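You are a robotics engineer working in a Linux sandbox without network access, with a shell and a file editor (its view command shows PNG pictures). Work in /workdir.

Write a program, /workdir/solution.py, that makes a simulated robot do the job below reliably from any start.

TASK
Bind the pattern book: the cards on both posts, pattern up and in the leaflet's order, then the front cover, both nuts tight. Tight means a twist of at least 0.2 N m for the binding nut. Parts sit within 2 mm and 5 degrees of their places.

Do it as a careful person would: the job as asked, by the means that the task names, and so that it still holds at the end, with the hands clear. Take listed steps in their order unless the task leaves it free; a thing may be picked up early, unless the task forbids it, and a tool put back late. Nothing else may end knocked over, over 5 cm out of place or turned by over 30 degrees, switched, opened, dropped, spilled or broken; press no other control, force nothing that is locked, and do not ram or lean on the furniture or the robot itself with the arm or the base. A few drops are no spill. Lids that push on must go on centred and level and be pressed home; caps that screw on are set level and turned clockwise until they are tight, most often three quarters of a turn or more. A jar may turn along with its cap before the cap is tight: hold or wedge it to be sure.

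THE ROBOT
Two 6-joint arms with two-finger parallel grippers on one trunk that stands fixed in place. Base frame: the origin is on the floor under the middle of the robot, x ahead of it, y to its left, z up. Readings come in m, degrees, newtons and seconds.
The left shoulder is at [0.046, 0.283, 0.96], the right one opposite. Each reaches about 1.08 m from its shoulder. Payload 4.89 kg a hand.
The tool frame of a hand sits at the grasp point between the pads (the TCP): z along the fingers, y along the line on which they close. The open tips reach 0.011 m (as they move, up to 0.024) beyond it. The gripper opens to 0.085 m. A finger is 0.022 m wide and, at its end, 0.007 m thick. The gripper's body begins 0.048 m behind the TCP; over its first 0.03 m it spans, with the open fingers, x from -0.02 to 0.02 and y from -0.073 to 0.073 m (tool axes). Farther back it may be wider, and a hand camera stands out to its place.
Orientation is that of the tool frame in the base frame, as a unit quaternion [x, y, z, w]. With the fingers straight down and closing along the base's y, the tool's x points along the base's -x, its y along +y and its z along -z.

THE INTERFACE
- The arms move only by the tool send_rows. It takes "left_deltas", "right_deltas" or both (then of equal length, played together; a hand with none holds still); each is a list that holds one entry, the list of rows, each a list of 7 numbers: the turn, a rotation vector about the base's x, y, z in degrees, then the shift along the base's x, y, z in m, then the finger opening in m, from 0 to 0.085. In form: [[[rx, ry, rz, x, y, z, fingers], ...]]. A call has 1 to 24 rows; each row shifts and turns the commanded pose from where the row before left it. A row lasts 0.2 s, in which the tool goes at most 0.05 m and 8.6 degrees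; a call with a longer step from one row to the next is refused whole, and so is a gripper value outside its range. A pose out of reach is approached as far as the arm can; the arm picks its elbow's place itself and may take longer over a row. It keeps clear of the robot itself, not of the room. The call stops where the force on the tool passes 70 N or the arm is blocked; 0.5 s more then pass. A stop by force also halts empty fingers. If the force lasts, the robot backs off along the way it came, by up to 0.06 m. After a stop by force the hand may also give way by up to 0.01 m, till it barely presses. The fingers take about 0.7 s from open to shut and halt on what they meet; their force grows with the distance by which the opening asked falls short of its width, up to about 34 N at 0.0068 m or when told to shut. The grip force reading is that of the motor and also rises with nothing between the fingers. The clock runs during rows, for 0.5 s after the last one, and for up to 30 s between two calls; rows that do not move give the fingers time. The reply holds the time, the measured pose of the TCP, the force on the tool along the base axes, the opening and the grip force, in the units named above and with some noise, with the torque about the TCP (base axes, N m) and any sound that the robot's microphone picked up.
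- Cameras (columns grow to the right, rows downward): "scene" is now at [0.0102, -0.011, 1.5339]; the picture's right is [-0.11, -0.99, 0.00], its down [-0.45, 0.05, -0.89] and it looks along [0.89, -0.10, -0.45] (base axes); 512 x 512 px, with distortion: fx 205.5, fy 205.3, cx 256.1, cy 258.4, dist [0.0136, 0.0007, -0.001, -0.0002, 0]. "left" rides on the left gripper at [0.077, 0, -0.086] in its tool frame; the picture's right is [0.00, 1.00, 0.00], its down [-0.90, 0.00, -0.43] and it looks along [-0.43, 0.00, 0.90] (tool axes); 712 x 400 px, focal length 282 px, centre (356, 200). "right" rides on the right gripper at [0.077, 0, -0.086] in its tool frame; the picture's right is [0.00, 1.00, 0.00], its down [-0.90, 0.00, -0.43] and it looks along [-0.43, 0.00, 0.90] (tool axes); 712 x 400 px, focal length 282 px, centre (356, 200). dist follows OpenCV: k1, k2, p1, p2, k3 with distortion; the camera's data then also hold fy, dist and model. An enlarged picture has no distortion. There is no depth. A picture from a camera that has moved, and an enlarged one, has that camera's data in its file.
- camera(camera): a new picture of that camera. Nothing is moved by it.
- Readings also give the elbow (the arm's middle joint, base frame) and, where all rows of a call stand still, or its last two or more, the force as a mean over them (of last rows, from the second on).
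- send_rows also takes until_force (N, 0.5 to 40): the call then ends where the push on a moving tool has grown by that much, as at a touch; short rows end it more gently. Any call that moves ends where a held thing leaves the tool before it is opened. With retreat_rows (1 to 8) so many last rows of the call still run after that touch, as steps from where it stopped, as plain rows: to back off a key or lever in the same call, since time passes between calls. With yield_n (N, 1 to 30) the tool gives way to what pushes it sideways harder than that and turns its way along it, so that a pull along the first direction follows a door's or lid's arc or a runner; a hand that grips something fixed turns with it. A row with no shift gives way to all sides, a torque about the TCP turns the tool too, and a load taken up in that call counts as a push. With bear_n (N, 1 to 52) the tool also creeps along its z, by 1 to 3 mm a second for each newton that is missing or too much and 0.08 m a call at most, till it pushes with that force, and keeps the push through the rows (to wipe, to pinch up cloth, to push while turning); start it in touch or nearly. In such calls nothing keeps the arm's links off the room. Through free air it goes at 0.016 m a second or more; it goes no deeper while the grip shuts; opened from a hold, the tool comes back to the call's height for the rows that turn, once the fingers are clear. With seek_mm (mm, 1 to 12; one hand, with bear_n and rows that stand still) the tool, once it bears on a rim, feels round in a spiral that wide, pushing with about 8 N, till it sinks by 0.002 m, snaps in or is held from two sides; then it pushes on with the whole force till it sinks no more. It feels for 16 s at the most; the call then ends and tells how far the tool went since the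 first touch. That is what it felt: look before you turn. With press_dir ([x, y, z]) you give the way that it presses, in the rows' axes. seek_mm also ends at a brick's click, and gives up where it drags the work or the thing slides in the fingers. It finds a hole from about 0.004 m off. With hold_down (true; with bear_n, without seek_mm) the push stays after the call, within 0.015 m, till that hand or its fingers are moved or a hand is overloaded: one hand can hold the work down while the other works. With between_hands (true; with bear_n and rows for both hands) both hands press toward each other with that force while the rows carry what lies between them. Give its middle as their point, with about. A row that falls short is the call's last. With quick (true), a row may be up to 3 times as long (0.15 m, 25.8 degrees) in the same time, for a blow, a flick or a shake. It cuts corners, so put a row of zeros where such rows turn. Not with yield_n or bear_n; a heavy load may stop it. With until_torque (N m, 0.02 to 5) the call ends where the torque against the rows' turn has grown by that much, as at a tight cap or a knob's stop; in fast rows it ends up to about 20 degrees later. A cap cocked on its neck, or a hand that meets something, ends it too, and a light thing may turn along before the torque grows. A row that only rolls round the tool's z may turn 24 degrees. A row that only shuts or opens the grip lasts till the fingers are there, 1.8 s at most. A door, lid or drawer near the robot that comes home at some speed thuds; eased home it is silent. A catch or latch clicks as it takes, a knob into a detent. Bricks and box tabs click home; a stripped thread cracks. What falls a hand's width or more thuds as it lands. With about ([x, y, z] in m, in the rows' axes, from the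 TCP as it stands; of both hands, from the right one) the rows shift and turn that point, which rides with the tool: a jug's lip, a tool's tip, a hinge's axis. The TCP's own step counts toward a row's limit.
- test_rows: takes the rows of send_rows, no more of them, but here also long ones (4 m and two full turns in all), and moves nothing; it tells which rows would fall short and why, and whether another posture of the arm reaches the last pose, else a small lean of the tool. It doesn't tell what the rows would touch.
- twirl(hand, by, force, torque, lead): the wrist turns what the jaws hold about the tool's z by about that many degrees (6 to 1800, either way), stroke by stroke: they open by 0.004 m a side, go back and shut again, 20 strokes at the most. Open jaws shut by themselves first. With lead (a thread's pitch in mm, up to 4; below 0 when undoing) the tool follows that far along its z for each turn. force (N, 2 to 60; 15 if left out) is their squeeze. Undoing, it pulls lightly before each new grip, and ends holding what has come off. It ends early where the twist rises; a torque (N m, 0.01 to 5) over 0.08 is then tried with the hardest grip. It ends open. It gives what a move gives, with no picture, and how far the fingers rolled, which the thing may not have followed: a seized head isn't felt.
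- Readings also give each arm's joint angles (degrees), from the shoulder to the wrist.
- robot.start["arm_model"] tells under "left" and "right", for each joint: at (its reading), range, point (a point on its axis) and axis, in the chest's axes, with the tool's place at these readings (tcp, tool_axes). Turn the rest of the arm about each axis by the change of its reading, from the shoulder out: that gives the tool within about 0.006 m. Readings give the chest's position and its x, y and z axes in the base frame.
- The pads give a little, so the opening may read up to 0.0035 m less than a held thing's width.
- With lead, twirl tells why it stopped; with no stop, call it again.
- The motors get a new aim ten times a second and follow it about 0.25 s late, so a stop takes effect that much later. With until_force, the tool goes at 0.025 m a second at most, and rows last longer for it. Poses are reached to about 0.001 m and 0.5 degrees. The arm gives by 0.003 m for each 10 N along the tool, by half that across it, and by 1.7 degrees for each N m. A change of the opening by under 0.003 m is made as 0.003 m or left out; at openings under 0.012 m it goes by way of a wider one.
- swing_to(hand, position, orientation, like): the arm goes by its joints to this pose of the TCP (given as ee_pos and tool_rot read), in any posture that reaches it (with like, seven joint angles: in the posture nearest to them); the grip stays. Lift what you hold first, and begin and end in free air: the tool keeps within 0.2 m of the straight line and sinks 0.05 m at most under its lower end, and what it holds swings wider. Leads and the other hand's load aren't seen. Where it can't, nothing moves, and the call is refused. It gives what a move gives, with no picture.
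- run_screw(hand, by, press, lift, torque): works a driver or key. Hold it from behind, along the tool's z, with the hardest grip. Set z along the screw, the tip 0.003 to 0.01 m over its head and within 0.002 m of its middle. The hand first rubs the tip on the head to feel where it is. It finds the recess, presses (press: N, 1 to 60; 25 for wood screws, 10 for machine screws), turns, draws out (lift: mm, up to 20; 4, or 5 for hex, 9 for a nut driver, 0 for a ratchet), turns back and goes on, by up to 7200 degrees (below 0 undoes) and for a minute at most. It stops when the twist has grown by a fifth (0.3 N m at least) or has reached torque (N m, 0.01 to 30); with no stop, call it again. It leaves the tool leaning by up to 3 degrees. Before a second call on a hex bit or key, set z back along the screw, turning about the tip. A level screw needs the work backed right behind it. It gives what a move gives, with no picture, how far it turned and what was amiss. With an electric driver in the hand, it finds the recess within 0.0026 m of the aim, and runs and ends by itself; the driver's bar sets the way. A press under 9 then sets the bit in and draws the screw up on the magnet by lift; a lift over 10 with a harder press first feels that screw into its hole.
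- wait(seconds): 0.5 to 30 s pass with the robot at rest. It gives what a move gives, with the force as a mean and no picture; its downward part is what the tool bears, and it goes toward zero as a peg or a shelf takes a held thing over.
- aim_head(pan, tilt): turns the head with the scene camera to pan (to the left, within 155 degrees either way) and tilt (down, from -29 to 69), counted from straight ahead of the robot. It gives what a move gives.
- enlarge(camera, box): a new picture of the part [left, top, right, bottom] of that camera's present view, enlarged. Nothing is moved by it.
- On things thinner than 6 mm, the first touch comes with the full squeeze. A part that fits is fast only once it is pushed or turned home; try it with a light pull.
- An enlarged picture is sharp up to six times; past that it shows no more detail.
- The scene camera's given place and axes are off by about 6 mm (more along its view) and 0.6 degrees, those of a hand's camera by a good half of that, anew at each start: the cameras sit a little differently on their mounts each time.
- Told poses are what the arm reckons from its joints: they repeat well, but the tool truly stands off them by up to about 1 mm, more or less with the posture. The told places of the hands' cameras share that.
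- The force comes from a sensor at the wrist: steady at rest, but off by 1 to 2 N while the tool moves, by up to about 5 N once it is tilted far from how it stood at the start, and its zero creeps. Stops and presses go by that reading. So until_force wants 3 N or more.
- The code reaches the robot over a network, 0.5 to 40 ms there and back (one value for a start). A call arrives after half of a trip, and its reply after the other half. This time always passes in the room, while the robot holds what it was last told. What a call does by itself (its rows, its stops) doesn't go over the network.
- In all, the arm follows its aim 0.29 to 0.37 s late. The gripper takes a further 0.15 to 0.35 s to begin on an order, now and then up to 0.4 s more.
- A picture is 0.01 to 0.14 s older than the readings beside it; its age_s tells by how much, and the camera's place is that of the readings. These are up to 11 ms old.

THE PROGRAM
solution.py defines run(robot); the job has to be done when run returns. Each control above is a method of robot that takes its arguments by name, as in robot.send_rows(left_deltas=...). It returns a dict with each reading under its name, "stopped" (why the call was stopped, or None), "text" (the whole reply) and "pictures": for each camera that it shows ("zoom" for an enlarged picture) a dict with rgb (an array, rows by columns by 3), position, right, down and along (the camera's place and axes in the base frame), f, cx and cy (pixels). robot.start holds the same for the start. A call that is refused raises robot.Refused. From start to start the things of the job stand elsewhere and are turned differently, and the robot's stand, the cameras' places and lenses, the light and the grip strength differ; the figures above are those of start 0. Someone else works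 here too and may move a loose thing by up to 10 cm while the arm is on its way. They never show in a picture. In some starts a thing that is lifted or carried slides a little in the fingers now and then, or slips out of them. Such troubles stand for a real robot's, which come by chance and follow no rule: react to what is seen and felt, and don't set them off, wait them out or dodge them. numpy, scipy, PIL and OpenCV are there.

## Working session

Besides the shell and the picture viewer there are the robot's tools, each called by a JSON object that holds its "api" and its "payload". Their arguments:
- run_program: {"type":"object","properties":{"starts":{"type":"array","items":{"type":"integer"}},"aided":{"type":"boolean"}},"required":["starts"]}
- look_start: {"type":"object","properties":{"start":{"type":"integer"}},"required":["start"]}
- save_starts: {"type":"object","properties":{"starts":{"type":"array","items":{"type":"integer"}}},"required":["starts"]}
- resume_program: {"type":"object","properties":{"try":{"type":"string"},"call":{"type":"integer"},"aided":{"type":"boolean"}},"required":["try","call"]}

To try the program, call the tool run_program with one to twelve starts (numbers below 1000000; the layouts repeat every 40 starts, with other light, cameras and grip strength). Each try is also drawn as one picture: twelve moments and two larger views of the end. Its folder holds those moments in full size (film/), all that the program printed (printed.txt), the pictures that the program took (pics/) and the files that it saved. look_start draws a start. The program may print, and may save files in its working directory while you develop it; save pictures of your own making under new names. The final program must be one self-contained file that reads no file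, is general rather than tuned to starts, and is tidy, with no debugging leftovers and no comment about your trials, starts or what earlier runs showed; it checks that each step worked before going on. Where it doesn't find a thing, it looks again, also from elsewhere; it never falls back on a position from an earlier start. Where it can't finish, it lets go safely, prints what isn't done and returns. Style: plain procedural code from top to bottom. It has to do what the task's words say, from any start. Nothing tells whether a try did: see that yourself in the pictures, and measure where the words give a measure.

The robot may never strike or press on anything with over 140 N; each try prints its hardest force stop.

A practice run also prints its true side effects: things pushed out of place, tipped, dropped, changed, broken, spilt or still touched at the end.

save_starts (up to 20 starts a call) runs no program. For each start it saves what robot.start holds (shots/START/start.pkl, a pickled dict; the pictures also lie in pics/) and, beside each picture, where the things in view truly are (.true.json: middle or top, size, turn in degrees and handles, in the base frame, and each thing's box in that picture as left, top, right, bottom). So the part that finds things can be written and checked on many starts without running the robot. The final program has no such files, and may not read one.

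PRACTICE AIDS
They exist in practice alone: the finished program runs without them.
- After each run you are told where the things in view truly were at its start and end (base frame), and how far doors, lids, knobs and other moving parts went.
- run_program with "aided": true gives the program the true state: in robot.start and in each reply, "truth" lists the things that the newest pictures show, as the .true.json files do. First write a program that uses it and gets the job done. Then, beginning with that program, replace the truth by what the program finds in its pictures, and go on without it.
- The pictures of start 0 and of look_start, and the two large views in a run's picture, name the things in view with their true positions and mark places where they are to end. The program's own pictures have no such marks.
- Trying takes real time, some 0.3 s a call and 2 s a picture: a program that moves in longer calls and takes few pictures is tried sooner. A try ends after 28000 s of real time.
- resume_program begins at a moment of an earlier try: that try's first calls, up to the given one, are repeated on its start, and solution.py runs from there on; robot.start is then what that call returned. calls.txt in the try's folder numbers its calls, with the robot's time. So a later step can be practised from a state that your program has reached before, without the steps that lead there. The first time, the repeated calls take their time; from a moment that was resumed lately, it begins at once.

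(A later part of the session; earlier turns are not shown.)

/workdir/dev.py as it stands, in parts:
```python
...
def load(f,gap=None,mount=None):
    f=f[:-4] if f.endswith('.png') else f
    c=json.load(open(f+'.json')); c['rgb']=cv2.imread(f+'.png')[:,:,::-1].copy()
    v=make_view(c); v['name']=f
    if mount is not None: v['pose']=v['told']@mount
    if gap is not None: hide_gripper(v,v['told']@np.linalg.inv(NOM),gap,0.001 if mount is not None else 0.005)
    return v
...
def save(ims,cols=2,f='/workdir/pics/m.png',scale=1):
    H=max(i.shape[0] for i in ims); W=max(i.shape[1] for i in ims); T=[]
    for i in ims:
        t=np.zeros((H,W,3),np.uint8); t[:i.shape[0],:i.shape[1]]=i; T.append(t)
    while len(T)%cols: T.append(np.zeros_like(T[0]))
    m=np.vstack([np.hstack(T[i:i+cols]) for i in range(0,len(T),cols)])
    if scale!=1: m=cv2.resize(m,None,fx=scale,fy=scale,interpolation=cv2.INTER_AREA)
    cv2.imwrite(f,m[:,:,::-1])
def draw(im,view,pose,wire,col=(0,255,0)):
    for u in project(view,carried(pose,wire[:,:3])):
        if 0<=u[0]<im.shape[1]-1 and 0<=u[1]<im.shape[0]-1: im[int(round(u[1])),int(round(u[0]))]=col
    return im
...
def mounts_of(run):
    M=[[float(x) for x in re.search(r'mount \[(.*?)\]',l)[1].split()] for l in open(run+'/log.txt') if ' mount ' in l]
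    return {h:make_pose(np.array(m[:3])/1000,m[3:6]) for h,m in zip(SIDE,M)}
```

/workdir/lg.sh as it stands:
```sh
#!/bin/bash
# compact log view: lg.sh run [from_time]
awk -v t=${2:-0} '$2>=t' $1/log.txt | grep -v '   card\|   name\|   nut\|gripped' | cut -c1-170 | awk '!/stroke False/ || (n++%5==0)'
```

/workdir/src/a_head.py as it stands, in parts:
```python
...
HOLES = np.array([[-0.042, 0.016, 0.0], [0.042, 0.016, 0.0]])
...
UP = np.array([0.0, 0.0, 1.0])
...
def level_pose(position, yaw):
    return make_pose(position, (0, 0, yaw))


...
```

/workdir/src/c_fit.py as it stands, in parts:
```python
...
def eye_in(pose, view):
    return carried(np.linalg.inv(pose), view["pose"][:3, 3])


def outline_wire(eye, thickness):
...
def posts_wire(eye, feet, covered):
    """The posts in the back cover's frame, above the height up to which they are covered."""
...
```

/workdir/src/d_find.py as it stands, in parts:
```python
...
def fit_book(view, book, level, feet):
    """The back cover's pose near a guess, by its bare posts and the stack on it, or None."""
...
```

{"api": "run_program", "payload": {"starts": [55,43,62,73,74,45,51,52], "aided": true}}

```text
start 55: the program ran to its end; ended at 839 s after 504 calls; force stops 0; side effects: none; picture: runs/019_start55/film.png
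truly, at the start (base frame, m): black pattern card middle [0.831, -0.035, 0.762], turned -90.0 degrees; purple pattern card middle [0.931, 0.455, 0.762], turned -90.0 degrees; blue pattern card middle [0.931, -0.195, 0.762], turned -90.0 degrees; green pattern card middle [0.831, 0.295, 0.762], turned -90.0 degrees; yellow pattern card middle [0.931, -0.035, 0.762], turned -90.0 degrees; orange pattern card middle [0.831, 0.455, 0.762], turned -90.0 degrees; red pattern card middle [0.931, 0.295, 0.762], turned -90.0 degrees; front cover middle [0.831, -0.195, 0.763], turned -90.0 degrees; binding nut middle [0.806, 0.17, 0.76], turned -90.0 degrees; binding nut middle [0.814, 0.1, 0.76], turned 89.0 degrees
truly, at the end (base frame, m): black pattern card middle [0.9, 0.13, 0.766], turned -90.0 degrees; purple pattern card middle [0.9, 0.131, 0.769], turned -91.0 degrees; blue pattern card middle [0.9, 0.131, 0.772], turned -90.0 degrees; green pattern card middle [0.9, 0.131, 0.775], turned -90.0 degrees; yellow pattern card middle [0.9, 0.131, 0.778], turned -90.0 degrees; orange pattern card middle [0.9, 0.131, 0.781], turned -90.0 degrees; red pattern card middle [0.9, 0.131, 0.784], turned -90.0 degrees; front cover middle [0.9, 0.131, 0.788], turned -90.0 degrees; binding nut middle [0.917, 0.173, 0.797], turned -113.0 degrees; binding nut middle [0.916, 0.089, 0.797], turned 47.0 degrees
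blue: the right arm was stopped: injected drop
green: the left arm was stopped: injected drop
yellow: the right arm was stopped: injected drop
yellow: the fingers didn't close on the thing
nut: the left arm was stopped: injected drop
The book is bound: black, purple, blue, green, yellow, orange, red, front cover, both nuts tight.
time 839.3

start 43: the program ran to its end; ended at 530 s after 299 calls; force stops 0; side effects: none; picture: runs/019_start43/film.png
truly, at the start (base frame, m): black pattern card middle [0.831, -0.085, 0.762], turned -90.0 degrees; purple pattern card middle [0.931, 0.405, 0.762], turned -90.0 degrees; blue pattern card middle [0.931, -0.245, 0.762], turned -90.0 degrees; green pattern card middle [0.831, 0.245, 0.762], turned -90.0 degrees; yellow pattern card middle [0.931, -0.085, 0.762], turned -90.0 degrees; orange pattern card middle [0.831, 0.405, 0.762], turned -90.0 degrees; red pattern card middle [0.931, 0.245, 0.762], turned -90.0 degrees; front cover middle [0.831, -0.245, 0.763], turned -90.0 degrees; binding nut middle [0.812, 0.133, 0.76], turned -117.0 degrees; binding nut middle [0.823, 0.032, 0.76], turned -13.0 degrees
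truly, at the end (base frame, m): black pattern card middle [0.851, 0.056, 0.767], turned -88.0 degrees; purple pattern card middle [0.897, 0.078, 0.77], turned -87.0 degrees; blue pattern card middle [0.931, -0.245, 0.762], turned -90.0 degrees; green pattern card middle [0.831, 0.245, 0.762], turned -90.0 degrees; yellow pattern card middle [0.931, -0.085, 0.762], turned -89.0 degrees; orange pattern card middle [0.831, 0.405, 0.762], turned -90.0 degrees; red pattern card middle [0.931, 0.245, 0.762], turned -90.0 degrees; front cover middle [0.831, -0.245, 0.763], turned -90.0 degrees; binding nut middle [0.812, 0.134, 0.76], turned -118.0 degrees; binding nut middle [0.81, 0.032, 0.76], turned -17.0 degrees
black: the left arm was stopped: injected drop
black: the right arm was stopped: injected drop
purple: the left arm was stopped: injected drop
purple: the fingers didn't close on the thing
purple: the fingers didn't close on the thing
purple: the fingers didn't close on the thing
purple: the fingers didn't close on the thing
purple: the fingers didn't close on the thing
purple: the fingers didn't close on the thing
purple: the left arm doesn't get to its place
Giving up: the purple doesn't get onto the posts. Not done: red, orange, yellow, green, blue, purple, front cover, first nut, second nut.
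time 530.0

start 62: the program ran to its end; ended at 694 s after 391 calls; force stops 0; side effects: none; picture: runs/019_start62/film.png
truly, at the start (base frame, m): black pattern card middle [0.731, -0.085, 0.762], turned -90.0 degrees; purple pattern card middle [0.831, 0.405, 0.762], turned -90.0 degrees; blue pattern card middle [0.831, -0.245, 0.762], turned -90.0 degrees; green pattern card middle [0.731, 0.245, 0.762], turned -90.0 degrees; yellow pattern card middle [0.831, -0.085, 0.762], turned -90.0 degrees; orange pattern card middle [0.731, 0.405, 0.762], turned -90.0 degrees; red pattern card middle [0.831, 0.245, 0.762], turned -90.0 degrees; front cover middle [0.731, -0.245, 0.763], turned -90.0 degrees; binding nut middle [0.706, 0.12, 0.76], turned -90.0 degrees; binding nut middle [0.706, 0.04, 0.76], turned -90.0 degrees; back cover middle [0.801, 0.08, 0.783], turned -90.0 degrees; kit board middle [0.781, 0.08, 0.752], turned -90.0 degrees
truly, at the end (base frame, m): black pattern card middle [0.801, 0.079, 0.766], turned -90.0 degrees; purple pattern card middle [0.801, 0.08, 0.769], turned -90.0 degrees; blue pattern card middle [0.801, 0.08, 0.772], turned -91.0 degrees; green pattern card middle [0.801, 0.079, 0.775], turned -91.0 degrees; yellow pattern card middle [0.801, 0.08, 0.778], turned -90.0 degrees; orange pattern card middle [0.8, 0.079, 0.781], turned -90.0 degrees; red pattern card middle [0.801, 0.079, 0.784], turned -90.0 degrees; front cover middle [0.8, 0.08, 0.788], turned -91.0 degrees; binding nut middle [0.817, 0.038, 0.797], turned -118.0 degrees; binding nut middle [0.817, 0.122, 0.797], turned -116.0 degrees
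The book is bound: black, purple, blue, green, yellow, orange, red, front cover, both nuts tight.
time 693.9

start 73: the program ran to its end; ended at 546 s after 331 calls; force stops 0; side effects: none; picture: runs/019_start73/film.png
truly, at the start (base frame, m): black pattern card middle [0.781, -0.135, 0.762], turned -90.0 degrees; purple pattern card middle [0.881, 0.355, 0.762], turned -90.0 degrees; blue pattern card middle [0.881, -0.295, 0.762], turned -90.0 degrees; green pattern card middle [0.781, 0.195, 0.762], turned -90.0 degrees; yellow pattern card middle [0.881, -0.135, 0.762], turned -90.0 degrees; orange pattern card middle [0.781, 0.355, 0.762], turned -90.0 degrees; red pattern card middle [0.881, 0.195, 0.762], turned -90.0 degrees; front cover middle [0.781, -0.295, 0.763], turned -90.0 degrees; binding nut middle [0.766, 0.088, 0.76], turned -32.0 degrees; binding nut middle [0.756, -0.01, 0.76], turned -90.0 degrees; back cover middle [0.851, 0.03, 0.783], turned -90.0 degrees; kit board middle [0.831, 0.03, 0.752], turned -90.0 degrees
truly, at the end (base frame, m): black pattern card middle [0.842, 0.173, 0.769], turned -40.0 degrees; purple pattern card middle [0.85, 0.029, 0.765], turned -89.0 degrees; blue pattern card middle [0.881, -0.295, 0.762], turned -90.0 degrees; green pattern card middle [0.78, 0.196, 0.762], turned -90.0 degrees; yellow pattern card middle [0.881, -0.135, 0.762], turned -90.0 degrees; orange pattern card middle [0.78, 0.355, 0.762], turned -90.0 degrees; red pattern card middle [0.88, 0.198, 0.762], turned -89.0 degrees; front cover middle [0.781, -0.295, 0.763], turned -90.0 degrees; binding nut middle [0.766, 0.088, 0.76], turned -32.0 degrees; binding nut middle [0.756, -0.01, 0.76], turned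 -90.0 degrees
purple: the left arm was stopped: injected drop
purple: the card doesn't go onto the posts
purple: the left arm was stopped: injected drop
purple: the left arm was stopped: injected drop
Giving up: the purple doesn't get onto the posts. Not done: red, orange, yellow, green, blue, purple, front cover, first nut, second nut.
time 545.8

start 74: the program ran to its end; ended at 625 s after 381 calls; force stops 0; side effects: none; picture: runs/019_start74/film.png
truly, at the start (base frame, m): black pattern card middle [0.731, -0.035, 0.762], turned -90.0 degrees; purple pattern card middle [0.831, 0.455, 0.762], turned -90.0 degrees; blue pattern card middle [0.831, -0.195, 0.762], turned -90.0 degrees; green pattern card middle [0.731, 0.295, 0.762], turned -90.0 degrees; yellow pattern card middle [0.831, -0.035, 0.762], turned -90.0 degrees; orange pattern card middle [0.731, 0.455, 0.762], turned -90.0 degrees; red pattern card middle [0.831, 0.295, 0.762], turned -90.0 degrees; front cover middle [0.731, -0.195, 0.763], turned -90.0 degrees; binding nut middle [0.706, 0.17, 0.76], turned -90.0 degrees; binding nut middle [0.715, 0.11, 0.76], turned -14.0 degrees; back cover middle [0.801, 0.13, 0.783], turned -90.0 degrees; kit board middle [0.781, 0.13, 0.752], turned -90.0 degrees
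truly, at the end (base frame, m): black pattern card middle [0.801, 0.13, 0.766], turned -90.0 degrees; purple pattern card middle [0.801, 0.13, 0.769], turned -91.0 degrees; blue pattern card middle [0.801, 0.13, 0.772], turned -90.0 degrees; green pattern card middle [0.801, 0.13, 0.775], turned -90.0 degrees; yellow pattern card middle [0.801, 0.129, 0.778], turned -91.0 degrees; orange pattern card middle [0.801, 0.13, 0.781], turned -90.0 degrees; red pattern card middle [0.801, 0.13, 0.784], turned -90.0 degrees; front cover middle [0.8, 0.13, 0.788], turned -90.0 degrees; binding nut middle [0.817, 0.172, 0.797], turned -116.0 degrees; binding nut middle [0.817, 0.088, 0.797], turned -42.0 degrees
yellow: the left arm was stopped: injected drop
The book is bound: black, purple, blue, green, yellow, orange, red, front cover, both nuts tight.
time 624.5

start 45: the program ran to its end; ended at 772 s after 489 calls; force stops 0; side effects: none; picture: runs/019_start45/film.png
truly, at the start (base frame, m): black pattern card middle [0.731, -0.035, 0.762], turned -90.0 degrees; purple pattern card middle [0.831, 0.455, 0.762], turned -90.0 degrees; blue pattern card middle [0.831, -0.195, 0.762], turned -90.0 degrees; green pattern card middle [0.731, 0.295, 0.762], turned -90.0 degrees; yellow pattern card middle [0.831, -0.035, 0.762], turned -90.0 degrees; orange pattern card middle [0.731, 0.455, 0.762], turned -90.0 degrees; red pattern card middle [0.831, 0.295, 0.762], turned -90.0 degrees; front cover middle [0.731, -0.195, 0.763], turned -90.0 degrees; binding nut middle [0.713, 0.186, 0.76], turned -90.0 degrees; binding nut middle [0.706, 0.09, 0.76], turned -90.0 degrees; back cover middle [0.801, 0.13, 0.783], turned -90.0 degrees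; kit board middle [0.781, 0.13, 0.752], turned -90.0 degrees
truly, at the end (base frame, m): black pattern card middle [0.801, 0.13, 0.766], turned -90.0 degrees; purple pattern card middle [0.801, 0.129, 0.769], turned -90.0 degrees; blue pattern card middle [0.8, 0.13, 0.772], turned -91.0 degrees; green pattern card middle [0.801, 0.13, 0.775], turned -91.0 degrees; yellow pattern card middle [0.801, 0.13, 0.778], turned -90.0 degrees; orange pattern card middle [0.801, 0.13, 0.781], turned -91.0 degrees; red pattern card middle [0.801, 0.129, 0.784], turned -90.0 degrees; front cover middle [0.801, 0.13, 0.788], turned -90.0 degrees; binding nut middle [0.816, 0.088, 0.797], turned -120.0 degrees; binding nut middle [0.817, 0.172, 0.797], turned -113.0 degrees
purple: the left arm was stopped: injected drop
purple: the left arm was stopped: injected drop
yellow: the left arm was stopped: injected drop
yellow: the thing slipped out of the fingers
front cover: the left arm was stopped: injected drop
front cover: the fingers didn't close on the thing
front cover: the fingers didn't close on the thing
front cover: the fingers didn't close on the thing
front cover: the fingers didn't close on the thing
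The book is bound: black, purple, blue, green, yellow, orange, red, front cover, both nuts tight.
time 771.8

start 51: the program ran to its end; ended at 1024 s after 617 calls; force stops 0; side effects: none; picture: runs/019_start51/film.png
truly, at the start (base frame, m): black pattern card middle [0.831, -0.135, 0.762], turned -90.0 degrees; purple pattern card middle [0.931, 0.355, 0.762], turned -90.0 degrees; blue pattern card middle [0.931, -0.295, 0.762], turned -90.0 degrees; green pattern card middle [0.831, 0.195, 0.762], turned -90.0 degrees; yellow pattern card middle [0.931, -0.135, 0.762], turned -90.0 degrees; orange pattern card middle [0.831, 0.355, 0.762], turned -90.0 degrees; red pattern card middle [0.931, 0.195, 0.762], turned -90.0 degrees; front cover middle [0.831, -0.295, 0.763], turned -90.0 degrees; binding nut middle [0.794, 0.051, 0.76], turned -70.0 degrees; binding nut middle [0.806, -0.01, 0.76], turned -90.0 degrees
truly, at the end (base frame, m): black pattern card middle [0.902, 0.029, 0.766], turned -91.0 degrees; purple pattern card middle [0.902, 0.029, 0.769], turned -91.0 degrees; blue pattern card middle [0.901, 0.029, 0.772], turned -91.0 degrees; green pattern card middle [0.901, 0.029, 0.775], turned -90.0 degrees; yellow pattern card middle [0.901, 0.03, 0.778], turned -90.0 degrees; orange pattern card middle [0.901, 0.03, 0.781], turned -90.0 degrees; red pattern card middle [0.902, 0.029, 0.784], turned -91.0 degrees; front cover middle [0.901, 0.029, 0.788], turned -90.0 degrees; binding nut middle [0.917, -0.013, 0.797], turned -93.0 degrees; binding nut middle [0.918, 0.071, 0.797], turned -116.0 degrees
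purple: the left arm was stopped: injected drop
purple: the fingers didn't close on the thing
purple: the left arm was stopped: injected drop
blue: the right arm was stopped: injected drop
The book is bound: black, purple, blue, green, yellow, orange, red, front cover, both nuts tight.
time 1024.2

start 52: the program ran to its end; ended at 585 s after 416 calls; force stops 0; side effects: none; picture: runs/019_start52/film.png
truly, at the start (base frame, m): black pattern card middle [0.731, -0.035, 0.762], turned -90.0 degrees; purple pattern card middle [0.831, 0.455, 0.762], turned -90.0 degrees; blue pattern card middle [0.831, -0.195, 0.762], turned -90.0 degrees; green pattern card middle [0.731, 0.295, 0.762], turned -90.0 degrees; yellow pattern card middle [0.831, -0.035, 0.762], turned -90.0 degrees; orange pattern card middle [0.731, 0.455, 0.762], turned -90.0 degrees; red pattern card middle [0.831, 0.295, 0.762], turned -90.0 degrees; front cover middle [0.731, -0.195, 0.763], turned -90.0 degrees; binding nut middle [0.699, 0.161, 0.76], turned -36.0 degrees; binding nut middle [0.706, 0.09, 0.76], turned -90.0 degrees; back cover middle [0.801, 0.13, 0.783], turned -90.0 degrees; kit board middle [0.781, 0.13, 0.752], turned -90.0 degrees
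truly, at the end (base frame, m): black pattern card middle [0.801, 0.13, 0.766], turned -90.0 degrees; purple pattern card middle [0.801, 0.13, 0.769], turned -90.0 degrees; blue pattern card middle [0.801, 0.13, 0.772], turned -90.0 degrees; green pattern card middle [0.801, 0.13, 0.775], turned -90.0 degrees; yellow pattern card middle [0.801, 0.13, 0.778], turned -89.0 degrees; orange pattern card middle [0.778, 0.293, 0.759], turned -91.0 degrees; red pattern card middle [0.835, 0.295, 0.762], turned -91.0 degrees; front cover middle [0.731, -0.195, 0.763], turned -90.0 degrees; binding nut middle [0.699, 0.161, 0.76], turned -36.0 degrees; binding nut middle [0.706, 0.09, 0.76], turned -90.0 degrees
black: the left arm was stopped: injected drop
green: the left arm was stopped: injected drop
green: the left arm was stopped: injected drop
orange: the left arm was stopped: injected drop
orange: the fingers didn't close on the thing
orange: the fingers didn't close on the thing
orange: the fingers didn't close on the thing
orange: the fingers didn't close on the thing
orange: the fingers didn't close on the thing
orange: the fingers didn't close on the thing
orange: the fingers didn't close on the thing
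orange: the fingers didn't close on the thing
orange: the fingers didn't close on the thing
orange: the fingers didn't close on the thing
orange: the fingers didn't close on the thing
orange: the fingers didn't close on the thing
orange: the fingers didn't close on the thing
orange: the fingers didn't close on the thing
orange: the fingers didn't close on the thing
orange: the fingers didn't close on the thing
orange: the fingers didn't close on the thing
orange: the fingers didn't close on the thing
orange: the fingers didn't close on the thing
orange: the fingers didn't close on the thing
orange: the fingers didn't close on the thing
orange: the fingers didn't close on the thing
Giving up: the orange doesn't get onto the posts. Not done: red, orange, front cover, first nut, second nut.
time 585.2
```

```bash
cd /workdir && ./lg.sh runs/019_start43 60 | grep -v 'like\|match' | head -120
```

```text
  33   60.5    book [0.9013 0.0804 0.7657] -89.92 0.88
  35   62.5 TRUE black black  err [-0.4  1.2  3.4] yaw 0.8 tilt 2.4/0 height 0.7654
  44   77.2 INJECTED at [0.901 0.082 0.838] [('black ', [0.878, 0.024, 0.766], -89.0, 0)]
  44   77.2 PRINT black: the left arm was stopped: injected drop
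  45   78.6 plan black left seat (0, 0) [-0.002  0.     0.012] 5
  47   80.3    book [0.9013 0.0805 0.7654] -90.06 0.83
  51   89.3    label 3.68
  53   96.4    label 3.86
  56  105.5    label 2.84
  58  110.3    label 2.78
  60  115.5 TRUE found black  err [ 0.2 -1.4  0.3] yaw -0.5 tilt 0.4/0
  60  115.5 plan black right rails (0.035, 1) [0.01  0.    0.011] 0
  62  121.0 TRUE black black  err [-0.5 -1.1  0.8] yaw -0.2 tilt 0.4/0 height 0.7654
  72  136.1 INJECTED at [ 0.83  -0.131  0.838] [('black ', [0.839, -0.061, 0.762], -91.0, 0)]
  72  136.1 PRINT black: the right arm was stopped: injected drop
  73  137.5 plan black right rails (0, 1) [ 0.022 -0.     0.012] 5
  77  144.8 TRUE found black  err [-0.4 -1.5  0.6] yaw 0.4 tilt 0.4/0
  77  144.8 plan black right rails (0, 1) [0.    0.    0.011] 0
  79  149.9 TRUE black black  err [-0.5 -1.1  1.1] yaw 0.4 tilt 0.5/0 height 0.7654
  89  167.0 plan black left seat (0, 0) [-0.002  0.     0.012] 5
  92  173.8    book [0.9014 0.0805 0.7655] -89.93 0.89
  94  177.4 TRUE black black  err [-0.2  1.   2.8] yaw 0.5 tilt 2.2/0 height 0.7654
 102  189.2 TRUE held black  err [ 1.2  0.6 -0.3] yaw 0.5 tilt 0.8/0 slid [-1.2 -1.   1.4] [-0.8  0.3 -0.4]
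 104  192.1 TRUE aligned black  [0.901, 0.081, 0.811] -90.0 1 back [([0.901, 0.08, 0.783], -90.0)]
 105  195.4 lowered False 0.0363 [-0.6, 0.0, 1.0]
 107  198.1 plan black left seat (0, 0) [-0.002  0.     0.012] 5
 109  199.9 TRUE black black  err [0.3 0.8 1.7] yaw 0.1 tilt 1.5/0 seated [-0.1  0.3  0.7]
 109  199.9 plan purple left seat (0, 0) [0.    0.    0.011] 0
 111  201.5    book [0.9012 0.0801 0.7646] -89.9 0.87
 113  204.4 TRUE purple purple err [ 0.4 -0.2  0. ] yaw 0.0 tilt 0.8/0 height 0.7654
 122  219.3 INJECTED at [0.901 0.081 0.838] [('black ', [0.901, 0.08, 0.766], -90.0, 0), ('purple', [0.901, 0.084, 0.79], -90.0, 49)]
 122  219.3 PRINT purple: the left arm was stopped: injected drop
 123  220.9 plan purple left seat (0, 0) [0.    0.    0.011] 0
 125  222.7    book [0.8973 0.0789 0.7649] -87.08 0.53
 135  248.5    label 1.4
 135  248.5    label 1.17
 141  260.2 TRUE found purple err [ 0.2  0.3 -1.4] yaw -0.6 tilt 48.0/49
 141  260.2 plan purple left rails (-0.035, 1) [0.    0.    0.011] 0
 143  265.7 TRUE purple purple err [-0.5  0.3 -1.6] yaw 0.1 tilt 49.2/49 height 0.7654
 148  273.8 PRINT purple: the fingers didn't close on the thing
 150  276.7 plan purple left rails (0, 1) [0.    0.    0.011] 0
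 152  279.1 TRUE purple purple err [-0.9  0.1 -0.4] yaw -0.1 tilt 49.0/49 height 0.7654
 157  287.4 PRINT purple: the fingers didn't close on the thing
 159  290.2 plan purple left rails (0.035, 1) [0.    0.    0.011] 0
 161  292.5 TRUE purple purple err [-0.2  0.1  0.3] yaw -0.5 tilt 47.6/49 height 0.7654
 166  301.0 PRINT purple: the fingers didn't close on the thing
 168  303.8 plan purple left rails (-0.035, 0) [0.    0.    0.011] 0
 170  305.9 TRUE purple purple err [-0.8 -0.2 -0.5] yaw 0.2 tilt 49.1/50 height 0.7654
 174  314.9 PRINT purple: the fingers didn't close on the thing
 176  317.2 plan purple left rails (0, 0) [0.    0.    0.011] 0
 178  318.6 TRUE purple purple err [-0.6  0.5  0.3] yaw 0.3 tilt 45.2/47 height 0.7654
 182  327.3 PRINT purple: the fingers didn't close on the thing
 184  329.7 plan purple left rails (-0.035, 0) [0.    0.    0.011] 0
 186  331.1 TRUE purple purple err [ 0.   0.1 -0.5] yaw 0.2 tilt 7.3/7 height 0.7654
 186  331.1 plan purple left rails (-0.035, 0) [0.01  0.    0.011] 0
 188  334.7 TRUE purple purple err [ 0.4  0.3 -0.9] yaw 0.1 tilt 7.1/7 height 0.7654
 193  342.4 PRINT purple: the fingers didn't close on the thing
 195  345.1 plan purple left rails (0.035, 0.5) [0.02  0.    0.011] 0
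 197  347.1 TRUE purple purple err [ 0.4 -0.1 -0.6] yaw -0.4 tilt 7.4/7 height 0.7654
 203  355.8 PRINT purple: the left arm doesn't get to its place
 205  358.7 plan purple left rails (0, 0.5) [0.    0.    0.011] 0
 207  360.5 TRUE purple purple err [-0.2 -0.  -1. ] yaw -0.2 tilt 3.6/5 height 0.7654
 218  382.2 plan purple left seat (0, 0) [0.    0.    0.011] 0
 220  384.9    book [0.9007 0.0804 0.765 ] -87.67 0.26
 222  389.4 TRUE purple purple err [ 0.8 -0.6  0.1] yaw 0.3 tilt 1.2/0 height 0.7654
 229  401.2 TRUE held purple err [ 0.4 -0.1 -0.6] yaw 0.4 tilt 1.2/1 slid [ 0.2 -1.1  1.8] [-0.8 -0.3 -0.1]
 234  407.2 TRUE aligned purple [0.896, 0.079, 0.811] -87.0 1 back [([0.85, 0.058, 0.783], -89.0)]
 235  410.3 lowered False 0.0348 [0.7, -0.9, 0.8]
 237  412.8 plan purple left seat (0, 0) [0.    0.    0.011] 0
 239  414.0 TRUE purple purple err [ 0.   0.8 -1.7] yaw 0.3 tilt 8.0/8 seated [ 0.7 -0.2 -1.1]
 242  421.5 plan purple left seat (0, 0) [0.    0.    0.011] 0
 244  422.8 TRUE purple purple err [ 0.1 -0.1 -0.7] yaw 0.2 tilt 7.8/8 seated [ 0.7 -1.  -0.1]
 247  430.2 plan purple left seat (0, 0) [0.    0.    0.011] 0
 249  431.6 TRUE purple purple err [-0.1  0.5 -1.2] yaw 0.2 tilt 7.7/8 seated [ 0.5 -0.4 -0.6]
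 252  439.3 plan purple left seat (0, 0) [0.    0.    0.011] 0
 254  440.6 TRUE purple purple err [ 0.1  0.7 -1.3] yaw 0.2 tilt 7.9/8 seated [ 0.7 -0.2 -0.7]
 257  447.8 plan purple left seat (0, 0) [0.    0.    0.011] 0
 259  449.1 TRUE purple purple err [ 0.2  0.9 -1.5] yaw 0.2 tilt 8.0/8 seated [ 0.9 -0.  -0.9]
 262  456.7 plan purple left seat (0, 0) [0.    0.    0.011] 0
 264  458.2 TRUE purple purple err [0.6 0.5 0.5] yaw 0.2 tilt 7.6/8 seated [ 1.2 -0.4  1.1]
 267  465.4 plan purple left seat (0, 0) [0.    0.    0.011] 0
 269  466.8 TRUE purple purple err [ 0.6  0.9 -1.2] yaw 0.2 tilt 7.9/8 seated [ 1.3 -0.  -0.6]
 272  477.0 plan purple left seat (0, 0) [0.    0.    0.011] 0
 274  478.3 TRUE purple purple err [ 0.1  1.  -1.1] yaw 0.2 tilt 8.1/8 seated [ 0.7  0.1 -0.5]
 277  486.8 plan purple left seat (0, 0) [0.    0.    0.011] 0
 279  488.1 TRUE purple purple err [ 0.2  0.9 -1.2] yaw 0.2 tilt 8.1/8 seated [ 0.9 -0.  -0.7]
 282  496.0 plan purple left seat (0, 0) [0.    0.    0.011] 0
 284  497.4 TRUE purple purple err [-0.1  0.6 -1.2] yaw 0.2 tilt 7.5/8 seated [ 0.6 -0.4 -0.6]
 287  505.0 plan purple left seat (0, 0) [0.    0.    0.011] 0
 289  506.3 TRUE purple purple err [ 0.8  0.5 -1.6] yaw 0.2 tilt 8.0/8 seated [ 0.5 -0.4 -1. ]
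 292  514.2 plan purple left seat (0, 0) [0.    0.    0.011] 0
 294  515.5 TRUE purple purple err [ 0.1  0.9 -1.2] yaw 0.2 tilt 7.8/8 seated [ 0.8 -0.1 -0.6]
 297  524.0 PRINT Giving up: the purple doesn't get onto the posts. Not done: red, orange, yellow, green, blue, purple, front cover, first nut, second nut.
 299  530.0 PRINT time 530.0
```

```bash
cd /workdir && ./lg.sh runs/019_start73 60 | grep -v 'like\|match' | head -100
```

```text
  43   68.0 TRUE held black  err [ 1.1 -0.9  0.3] yaw 0.1 tilt 0.5/0 slid [ 0.9 -1.2 -0.1] [ 0.4 -0.1 -0. ]
  45   70.7 TRUE aligned black  [0.85, 0.03, 0.811] -90.0 1 back [([0.851, 0.03, 0.783], -90.0)]
  46   74.0 lowered False 0.0373 [0.0, -0.1, -0.3]
  48   76.8 plan black right seat (0, 0) [0.    0.    0.011] 0
  50   78.0 TRUE black black  err [ 1.1 -2.2  2. ] yaw 0.2 tilt 0.4/0 seated [-0.8 -0.8  0.8]
  50   78.0 plan purple left seat (0, 0) [0.    0.    0.011] 0
  53   85.8    book [0.8509 0.0305 0.7648] -89.9 0.81
  55   88.6 TRUE purple purple err [0.  0.8 0.2] yaw 0.0 tilt 0.4/0 height 0.7645
  63   99.2 INJECTED at [0.874 0.274 0.836] [('purple', [0.876, 0.303, 0.763], -90.0, 3), ('red pa', [0.881, 0.195, 0.762], -90.0, 0)]
  63   99.2 PRINT purple: the left arm was stopped: injected drop
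  64  100.6 plan purple left seat (0, 0) [0.    0.    0.011] 0
  66  102.9    book [0.8495 0.0301 0.7642] -87.91 0.79
  68  107.3 TRUE purple purple err [ 0.5  1.1 -0.3] yaw -0.2 tilt 3.5/3 height 0.7645
  75  119.9 TRUE held purple err [ 0.4  0.9 -0.6] yaw 0.0 tilt 2.8/3 slid [ 1.3 -0.1  0.9] [ 0.2 -2.7  0.1]
  78  123.8 TRUE aligned purple [0.849, 0.029, 0.81] -88.0 0 back [([0.85, 0.03, 0.783], -90.0)]
  79  125.3 lowered True 0.0068 [0.9, -0.2, 0.5]
  81  126.6 TRUE held purple err [-0.   0.9 -0.9] yaw -0.0 tilt 0.3/0 slid [ 1.  -0.1  0.4] [ 0.3 -2.6 -0. ]
  84  130.5 TRUE aligned purple [0.851, 0.029, 0.81] -88.0 0 back [([0.85, 0.03, 0.783], -89.0)]
  85  132.1 lowered True 0.0071 [-0.8, 0.2, 0.7]
  87  133.4 TRUE held purple err [ 0.3  0.5 -0.1] yaw 0.4 tilt 0.2/0 slid [ 0.8 -0.2  0.6] [ 0.1 -2.7  0.1]
  89  136.3 TRUE aligned purple [0.847, 0.03, 0.81] -88.0 0 back [([0.851, 0.03, 0.783], -89.0)]
  90  137.8 lowered True 0.0053 [-0.2, -0.1, 0.4]
  92  138.9 TRUE held purple err [-0.2  0.1 -0.5] yaw -0.4 tilt 1.9/2 slid [ 0.6 -0.   0.6] [ 0.4 -1.   0.2]
  96  143.8 TRUE aligned purple [0.849, 0.028, 0.81] -88.0 0 back [([0.851, 0.03, 0.783], -90.0)]
  97  145.4 lowered True 0.0046 [-0.3, 0.0, 0.3]
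  99  146.5 TRUE held purple err [ 0.3  1.  -0.6] yaw -0.3 tilt 0.4/1 slid [ 0.5 -0.   0.4] [ 0.5 -0.7  0.2]
 105  153.8 TRUE aligned purple [0.849, 0.031, 0.811] -88.0 0 back [([0.851, 0.03, 0.783], -90.0)]
 106  155.3 lowered True 0.0056 [-0.8, -0.5, 1.0]
 107  156.4 PRINT purple: the card doesn't go onto the posts
 112  166.4 plan purple left seat (0, 0) [0.    0.    0.011] 0
 114  168.8    book [0.8491 0.0299 0.7634] -86.8 0.82
 116  173.1 TRUE purple purple err [-0.4  1.  -0.4] yaw -0.4 tilt 3.2/3 height 0.7645
 123  183.9 TRUE held purple err [0.4 1.1 0.1] yaw 0.3 tilt 2.6/2 slid [-0.1 -0.1  0.3] [-0.1 -2.6  0.3]
 125  186.7 TRUE aligned purple [0.85, 0.029, 0.81] -87.0 0 back [([0.851, 0.03, 0.783], -90.0)]
 126  188.4 lowered True 0.0076 [-0.2, -0.1, -0.2]
 128  189.7 TRUE held purple err [-0.2  0.2 -0.6] yaw 0.2 tilt 6.3/6 slid [-1.6  0.  -0.1] [0.8 3.9 0.2]
 130  192.5 TRUE aligned purple [0.851, 0.029, 0.809] -87.0 0 back [([0.851, 0.03, 0.783], -90.0)]
 131  194.0 lowered True 0.0047 [-0.8, -0.1, -0.3]
 133  195.3 TRUE held purple err [-0.2  1.1 -0.8] yaw 0.3 tilt 0.7/1 slid [-1.3  0.2  0.1] [0.8 3.6 0.1]
 135  198.1 TRUE aligned purple [0.847, 0.029, 0.81] -87.0 0 back [([0.851, 0.03, 0.783], -89.0)]
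 136  199.6 lowered True 0.0052 [-0.3, 0.3, -0.5]
 138  200.9 TRUE held purple err [ 0.4  1.1 -1. ] yaw 0.1 tilt 1.9/2 slid [-1.5  0.3 -0.5] [1.5 5.1 0.2]
 140  203.7 TRUE aligned purple [0.849, 0.027, 0.809] -86.0 0 back [([0.85, 0.03, 0.783], -90.0)]
 141  205.1 lowered True 0.0035 [-0.4, 0.6, 0.9]
 143  206.4 TRUE held purple err [ 0.3  1.1 -0.9] yaw -0.4 tilt 0.6/1 slid [-1.9  0.1 -0.5] [1.5 5.5 0.2]
 149  213.7 TRUE aligned purple [0.848, 0.031, 0.809] -87.0 0 back [([0.85, 0.03, 0.783], -90.0)]
 150  215.2 lowered True 0.0046 [-0.4, -0.4, 0.6]
 154  218.9 INJECTED at [0.849 0.034 0.838] [('black ', [0.85, 0.03, 0.766], -90.0, 0), ('purple', [0.843, 0.026, 0.769], -78.0, 0)]
 154  218.9 PRINT purple: the left arm was stopped: injected drop
 155  220.2 plan purple left seat (0, 0) [0.    0.    0.011] 0
 157  222.1    book [0.8487 0.0299 0.7648] -87.04 0.83
 161  231.3    label 1.05
 163  236.8    label 1.01
 163  236.8    label 1.12
 167  245.7    label 0.98
 169  249.5    label 1.12
 171  254.3 TRUE found purple err [ 0.  -0.2 -0.2] yaw 0.0 tilt 0.1/0
 171  254.3 plan purple left rails (0.035, 1) [0.    0.    0.011] 0
 173  259.6 TRUE purple purple err [-0.4  0.4 -0.5] yaw 0.0 tilt 0.6/0 height 0.7645
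 184  278.9 plan purple left seat (0, 0) [0.    0.    0.011] 0
 186  281.5    book [0.85   0.0301 0.7642] -87.56 0.79
 188  285.8 TRUE purple purple err [-0.8  0.5  0. ] yaw -0.4 tilt 0.7/0 height 0.7645
 195  296.4 TRUE held purple err [ 0.3  0.6 -0.7] yaw -0.2 tilt 0.6/0 slid [ 0.1 -0.4  0.8] [-0.5 -0.3 -0.3]
 197  299.2 TRUE aligned purple [0.85, 0.03, 0.811] -88.0 0 back [([0.851, 0.03, 0.783], -90.0)]
 198  301.1 lowered True 0.0102 [-0.3, -0.1, -0.4]
 200  303.7 plan purple left seat (0, 0) [0.    0.    0.011] 0
 202  305.6 TRUE purple purple err [ 0.9 -0.5 -9.9] yaw 0.4 tilt 8.7/23 seated [ 0.8 -0.5 13.4]
 205  311.7 plan purple left seat (0, 0) [0.    0.    0.011] 0
 207  313.0    book [0.8495 0.0308 0.7646] -88.0 0.55
 213  327.9    label 0.83
 217  336.7    label 1.03
 221  344.2    label 1.5
 221  344.2    label 1.43
 223  348.9 TRUE found purple err [ 0.4  0.4 -2.4] yaw -0.2 tilt 18.4/20
 223  348.9 plan purple left rails (-0.035, 1) [0.    0.    0.011] 0
 225  354.1 TRUE purple purple err [-0.1  0.5 -0.3] yaw 0.0 tilt 19.4/20 height 0.7645
 235  368.2 INJECTED at [0.86  0.181 0.838] [('red pa', [0.88, 0.195, 0.762], -90.0, 0)]
 235  368.2 PRINT purple: the left arm was stopped: injected drop
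 236  369.6 plan purple left rails (-0.035, 1) [0.    0.    0.011] 0
 238  372.5 TRUE purple purple err [-0.4 -0.4 -0.7] yaw 0.4 tilt 20.3/21 height 0.7645
 248  392.9 plan purple left seat (0, 0) [0.    0.    0.011] 0
 250  395.7    book [0.8541 0.0311 0.7635] -88.08 0.34
 252  400.1 TRUE purple purple err [-0.5  0.8 -0. ] yaw -0.0 tilt 0.6/0 height 0.7645
 259  412.3 TRUE held purple err [-0.2  0.7 -0.8] yaw 0.2 tilt 0.2/0 slid [ 0.3 -0.2  0.9] [-0.  -0.3  0.3]
 261  415.2 TRUE aligned purple [0.849, 0.029, 0.811] -88.0 0 back [([0.841, 0.174, 0.786], -41.0)]
 262  418.3 lowered False 0.0353 [0.4, 0.3, -0.2]
 264  421.5 plan purple left seat (0, 0) [0.    0.    0.011] 0
 266  423.3 TRUE purple purple err [-0.4  1.2 -1.1] yaw 0.3 tilt 2.2/4 seated [ 0.1 -0.6 -5.1]
 269  430.8 plan purple left seat (0, 0) [0.    0.    0.011] 0
 271  432.7 TRUE purple purple err [-0.4  1.4 -0.9] yaw 0.3 tilt 2.2/4 seated [ 0.1 -0.4 -5. ]
 274  440.4 plan purple left seat (0, 0) [0.    0.    0.011] 0
 276  442.2 TRUE purple purple err [-0.4  1.2 -1.1] yaw 0.3 tilt 2.4/4 seated [ 0.1 -0.6 -5.1]
 279  450.2 plan purple left seat (0, 0) [0.    0.    0.011] 0
 281  452.0 TRUE purple purple err [-0.5  1.3 -1.4] yaw 0.3 tilt 2.2/4 seated [-0.  -0.5 -5.4]
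 284  459.5 plan purple left seat (0, 0) [0.    0.    0.011] 0
 286  461.4 TRUE purple purple err [-0.5  1.3 -0.9] yaw 0.2 tilt 2.3/4 seated [ 0.  -0.5 -5. ]
 289  468.2 plan purple left seat (0, 0) [0.    0.    0.011] 0
 291  470.1 TRUE purple purple err [-0.6  1.3 -1.3] yaw 0.3 tilt 2.1/4 seated [-0.1 -0.5 -5.3]
 294  477.6 plan purple left seat (0, 0) [0.    0.    0.011] 0
 296  478.8 TRUE purple purple err [-0.5  1.4 -1.3] yaw 0.3 tilt 2.3/4 seated [-0.  -0.4 -5.3]
```

```bash
cd /workdir && ls runs/019_start73/pics | head -60 | tr '\n' ' '; cat dev.py; sed -n 50,70p runs/019_start73/calls.txt | cut -c1-160
```

```text
000_left.json 000_left.png 000_right.json 000_right.png 000_scene.json 000_scene.png 005_zoom.json 005_zoom.png 007_zoom.json 007_zoom.png 011_left.json 011_left.png 013_left.json 013_left.png 016_left.json 016_left.png 018_left.json 018_left.png 021_left.json 021_left.png 025_right.json 025_right.png 028_right.json 028_right.png 030_right.json 030_right.png 032_right.json 032_right.png 035_right.json 035_right.png 038_right.json 038_right.png 040_zoom.json 040_zoom.png 043_zoom.json 043_zoom.png 045_right.json 045_right.png 053_zoom.json 053_zoom.png 062_zoom.json 062_zoom.png 066_zoom.json 066_zoom.png 069_left.json 069_left.png 078_left.json 078_left.png 082_zoom.json 082_zoom.png 085_left.json 085_left.png 093_zoom.json 093_zoom.png 100_zoom.json 100_zoom.png 107_zoom.json 107_zoom.png 113_zoom.json 113_zoom.png import glob,json,numpy as np,cv2,re,time
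np.set_printoptions(precision=4,suppress=True,linewidth=170)
import os
def note(*a): print("     ",*a)
for f in sorted(glob.glob('/workdir/src/[a-z]_*.py')): exec(compile(open(f).read(),f,'exec'))
NOM=np.eye(4); NOM[:3,:3]=np.array([[0,1,0],[-0.9028,0,-0.43],[-0.43,0,0.9028]]).T; NOM[:3,3]=[0.077,0,-0.086]
def load(f,gap=None,mount=None):
    f=f[:-4] if f.endswith('.png') else f
    c=json.load(open(f+'.json')); c['rgb']=cv2.imread(f+'.png')[:,:,::-1].copy()
    v=make_view(c); v['name']=f
    if mount is not None: v['pose']=v['told']@mount
    if gap is not None: hide_gripper(v,v['told']@np.linalg.inv(NOM),gap,0.001 if mount is not None else 0.005)
    return v
def truth_of(s):
    T={}
    for c in ['scene','left','right']:
        for t in json.load(open(f'/workdir/shots/{s%40}/pics/000_{c}.true.json'))['things']: T[t['name'].split()[0]+(str(t['centre'][1]) if 'nut' in t['name'] else '')]=t
    return T
def save(ims,cols=2,f='/workdir/pics/m.png',scale=1):
    H=max(i.shape[0] for i in ims); W=max(i.shape[1] for i in ims); T=[]
    for i in ims:
        t=np.zeros((H,W,3),np.uint8); t[:i.shape[0],:i.shape[1]]=i; T.append(t)
    while len(T)%cols: T.append(np.zeros_like(T[0]))
    m=np.vstack([np.hstack(T[i:i+cols]) for i in range(0,len(T),cols)])
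    if scale!=1: m=cv2.resize(m,None,fx=scale,fy=scale,interpolation=cv2.INTER_AREA)
    cv2.imwrite(f,m[:,:,::-1])
def draw(im,view,pose,wire,col=(0,255,0)):
    for u in project(view,carried(pose,wire[:,:3])):
        if 0<=u[0]<im.shape[1]-1 and 0<=u[1]<im.shape[0]-1: im[int(round(u[1])),int(round(u[0]))]=col
    return im
def nearest(T,p):
    k=min(T,key=lambda k:np.linalg.norm(np.array(T[k]['centre'][:2])-p[:2])); return k,((p[:2]-T[k]['centre'][:2])*1000).round(1)
def mounts_of(run):
    M=[[float(x) for x in re.search(r'mount \[(.*?)\]',l)[1].split()] for l in open(run+'/log.txt') if ' mount ' in l]
    return {h:make_pose(np.array(m[:3])/1000,m[3:6]) for h,m in zip(SIDE,M)}
50 78.0 s enlarge
51 82.1 s send_rows
52 85.8 s send_rows
53 85.8 s enlarge
54 88.6 s send_rows
55 88.6 s camera
56 90.0 s send_rows
57 91.3 s send_rows
58 93.4 s send_rows
59 94.9 s send_rows
60 96.6 s send_rows
61 97.9 s send_rows
62 99.2 s send_rows
63 99.2 s camera
64 100.6 s send_rows
65 102.9 s send_rows
66 102.9 s enlarge
67 107.3 s send_rows
68 107.3 s camera
69 111.2 s send_rows
70 112.5 s send_rows
```

```bash
cd /workdir && grep -v send_rows runs/019_start73/calls.txt | head -40 | tr '\n' ';'; echo; ls runs/019_start73/pics/*.png | xargs -n1 basename | head -45 | tr '\n' ' '; cat runs/019_start73/pics/082_zoom.json | head -c 600
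```

```text
3 5.4 s aim_head;4 5.4 s enlarge;5 6.6 s aim_head;6 6.6 s enlarge;9 11.7 s camera;11 15.2 s camera;13 17.0 s camera;15 18.7 s camera;17 22.0 s camera;20 32.6 s camera;22 36.1 s camera;24 37.9 s camera;26 39.6 s camera;28 42.9 s camera;30 50.7 s camera;32 54.7 s enlarge;34 56.3 s enlarge;36 58.2 s camera;43 68.0 s enlarge;50 78.0 s enlarge;53 85.8 s enlarge;55 88.6 s camera;63 99.2 s camera;66 102.9 s enlarge;68 107.3 s camera;75 119.9 s enlarge;81 126.6 s enlarge;87 133.4 s enlarge;92 138.9 s enlarge;99 146.5 s enlarge;114 168.8 s enlarge;116 173.1 s camera;123 183.9 s enlarge;128 189.7 s enlarge;133 195.3 s enlarge;138 200.9 s enlarge;143 206.4 s enlarge;154 218.9 s camera;157 222.1 s enlarge;159 226.1 s camera;
000_left.png 000_right.png 000_scene.png 005_zoom.png 007_zoom.png 011_left.png 013_left.png 016_left.png 018_left.png 021_left.png 025_right.png 028_right.png 030_right.png 032_right.png 035_right.png 038_right.png 040_zoom.png 043_zoom.png 045_right.png 053_zoom.png 062_zoom.png 066_zoom.png 069_left.png 078_left.png 082_zoom.png 085_left.png 093_zoom.png 100_zoom.png 107_zoom.png 113_zoom.png 121_zoom.png 139_zoom.png 141_left.png 149_zoom.png 155_zoom.png 160_zoom.png 166_zoom.png 171_zoom.png 183_left.png 187_zoom.png 189_left.png 191_left.png 194_left.png 196_left.png 198_left.png {"position": [0.85, 0.0754, 0.9492], "right": [1.0, 0.0048, 0.0019], "down": [0.0035, -0.9016, 0.4325], "along": [0.0038, -0.4325, -0.9016], "f": 323.5, "cx": 353.7, "cy": 229.2, "age_s": 0.09}xargs: basename: terminated by signal 13
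```

```bash
cd /workdir && cat > t14.py <<'E'
from dev import *
run='runs/019_start73'; M=mounts_of(run)
ims=[]
for f,b in (('066_zoom',level_pose((0.8509,0.0305,0.7648),-89.9)),('082_zoom',level_pose((0.8495,0.0301,0.7642),-87.91))):
    v=load(f'{run}/pics/{f}',0.085,M['left'])
    im=v['rgb'].copy(); eye=eye_in(b,v)
    top=outline_wire(eye-0.003*UP,0); top[:,2]=0.003
    draw(im,v,b,posts_wire(eye,HOLES,0.003)); draw(im,v,b,top,(255,0,0))
    ims+= [v['rgb'],im]
    for yaw in (-92,-91,-90,-89,-88,-87):
        g=level_pose((0.8509,0.0305,0.7648),yaw)
        fit_book(v,g,0.003,HOLES)
save(ims,2)
E
python3 t14.py
```

```text
         book [0.8509 0.0305 0.7646] -89.83 0.79
         book [0.8509 0.0305 0.7647] -89.79 0.8
         book [0.8507 0.0312 0.7654] -89.68 0.75
         book [0.8508 0.0312 0.7653] -89.68 0.75
         book [0.8494 0.0296 0.764 ] -87.59 0.79
         book [0.8494 0.0296 0.7641] -87.58 0.79
         book [0.8508 0.0311 0.7646] -89.85 0.73
         book [0.8508 0.0311 0.7647] -89.83 0.73
         book [0.8508 0.0311 0.7647] -89.78 0.73
         book [0.8495 0.0301 0.7642] -87.89 0.79
         book [0.8495 0.0301 0.7642] -87.86 0.79
         book [0.8495 0.0301 0.7642] -87.82 0.8
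```

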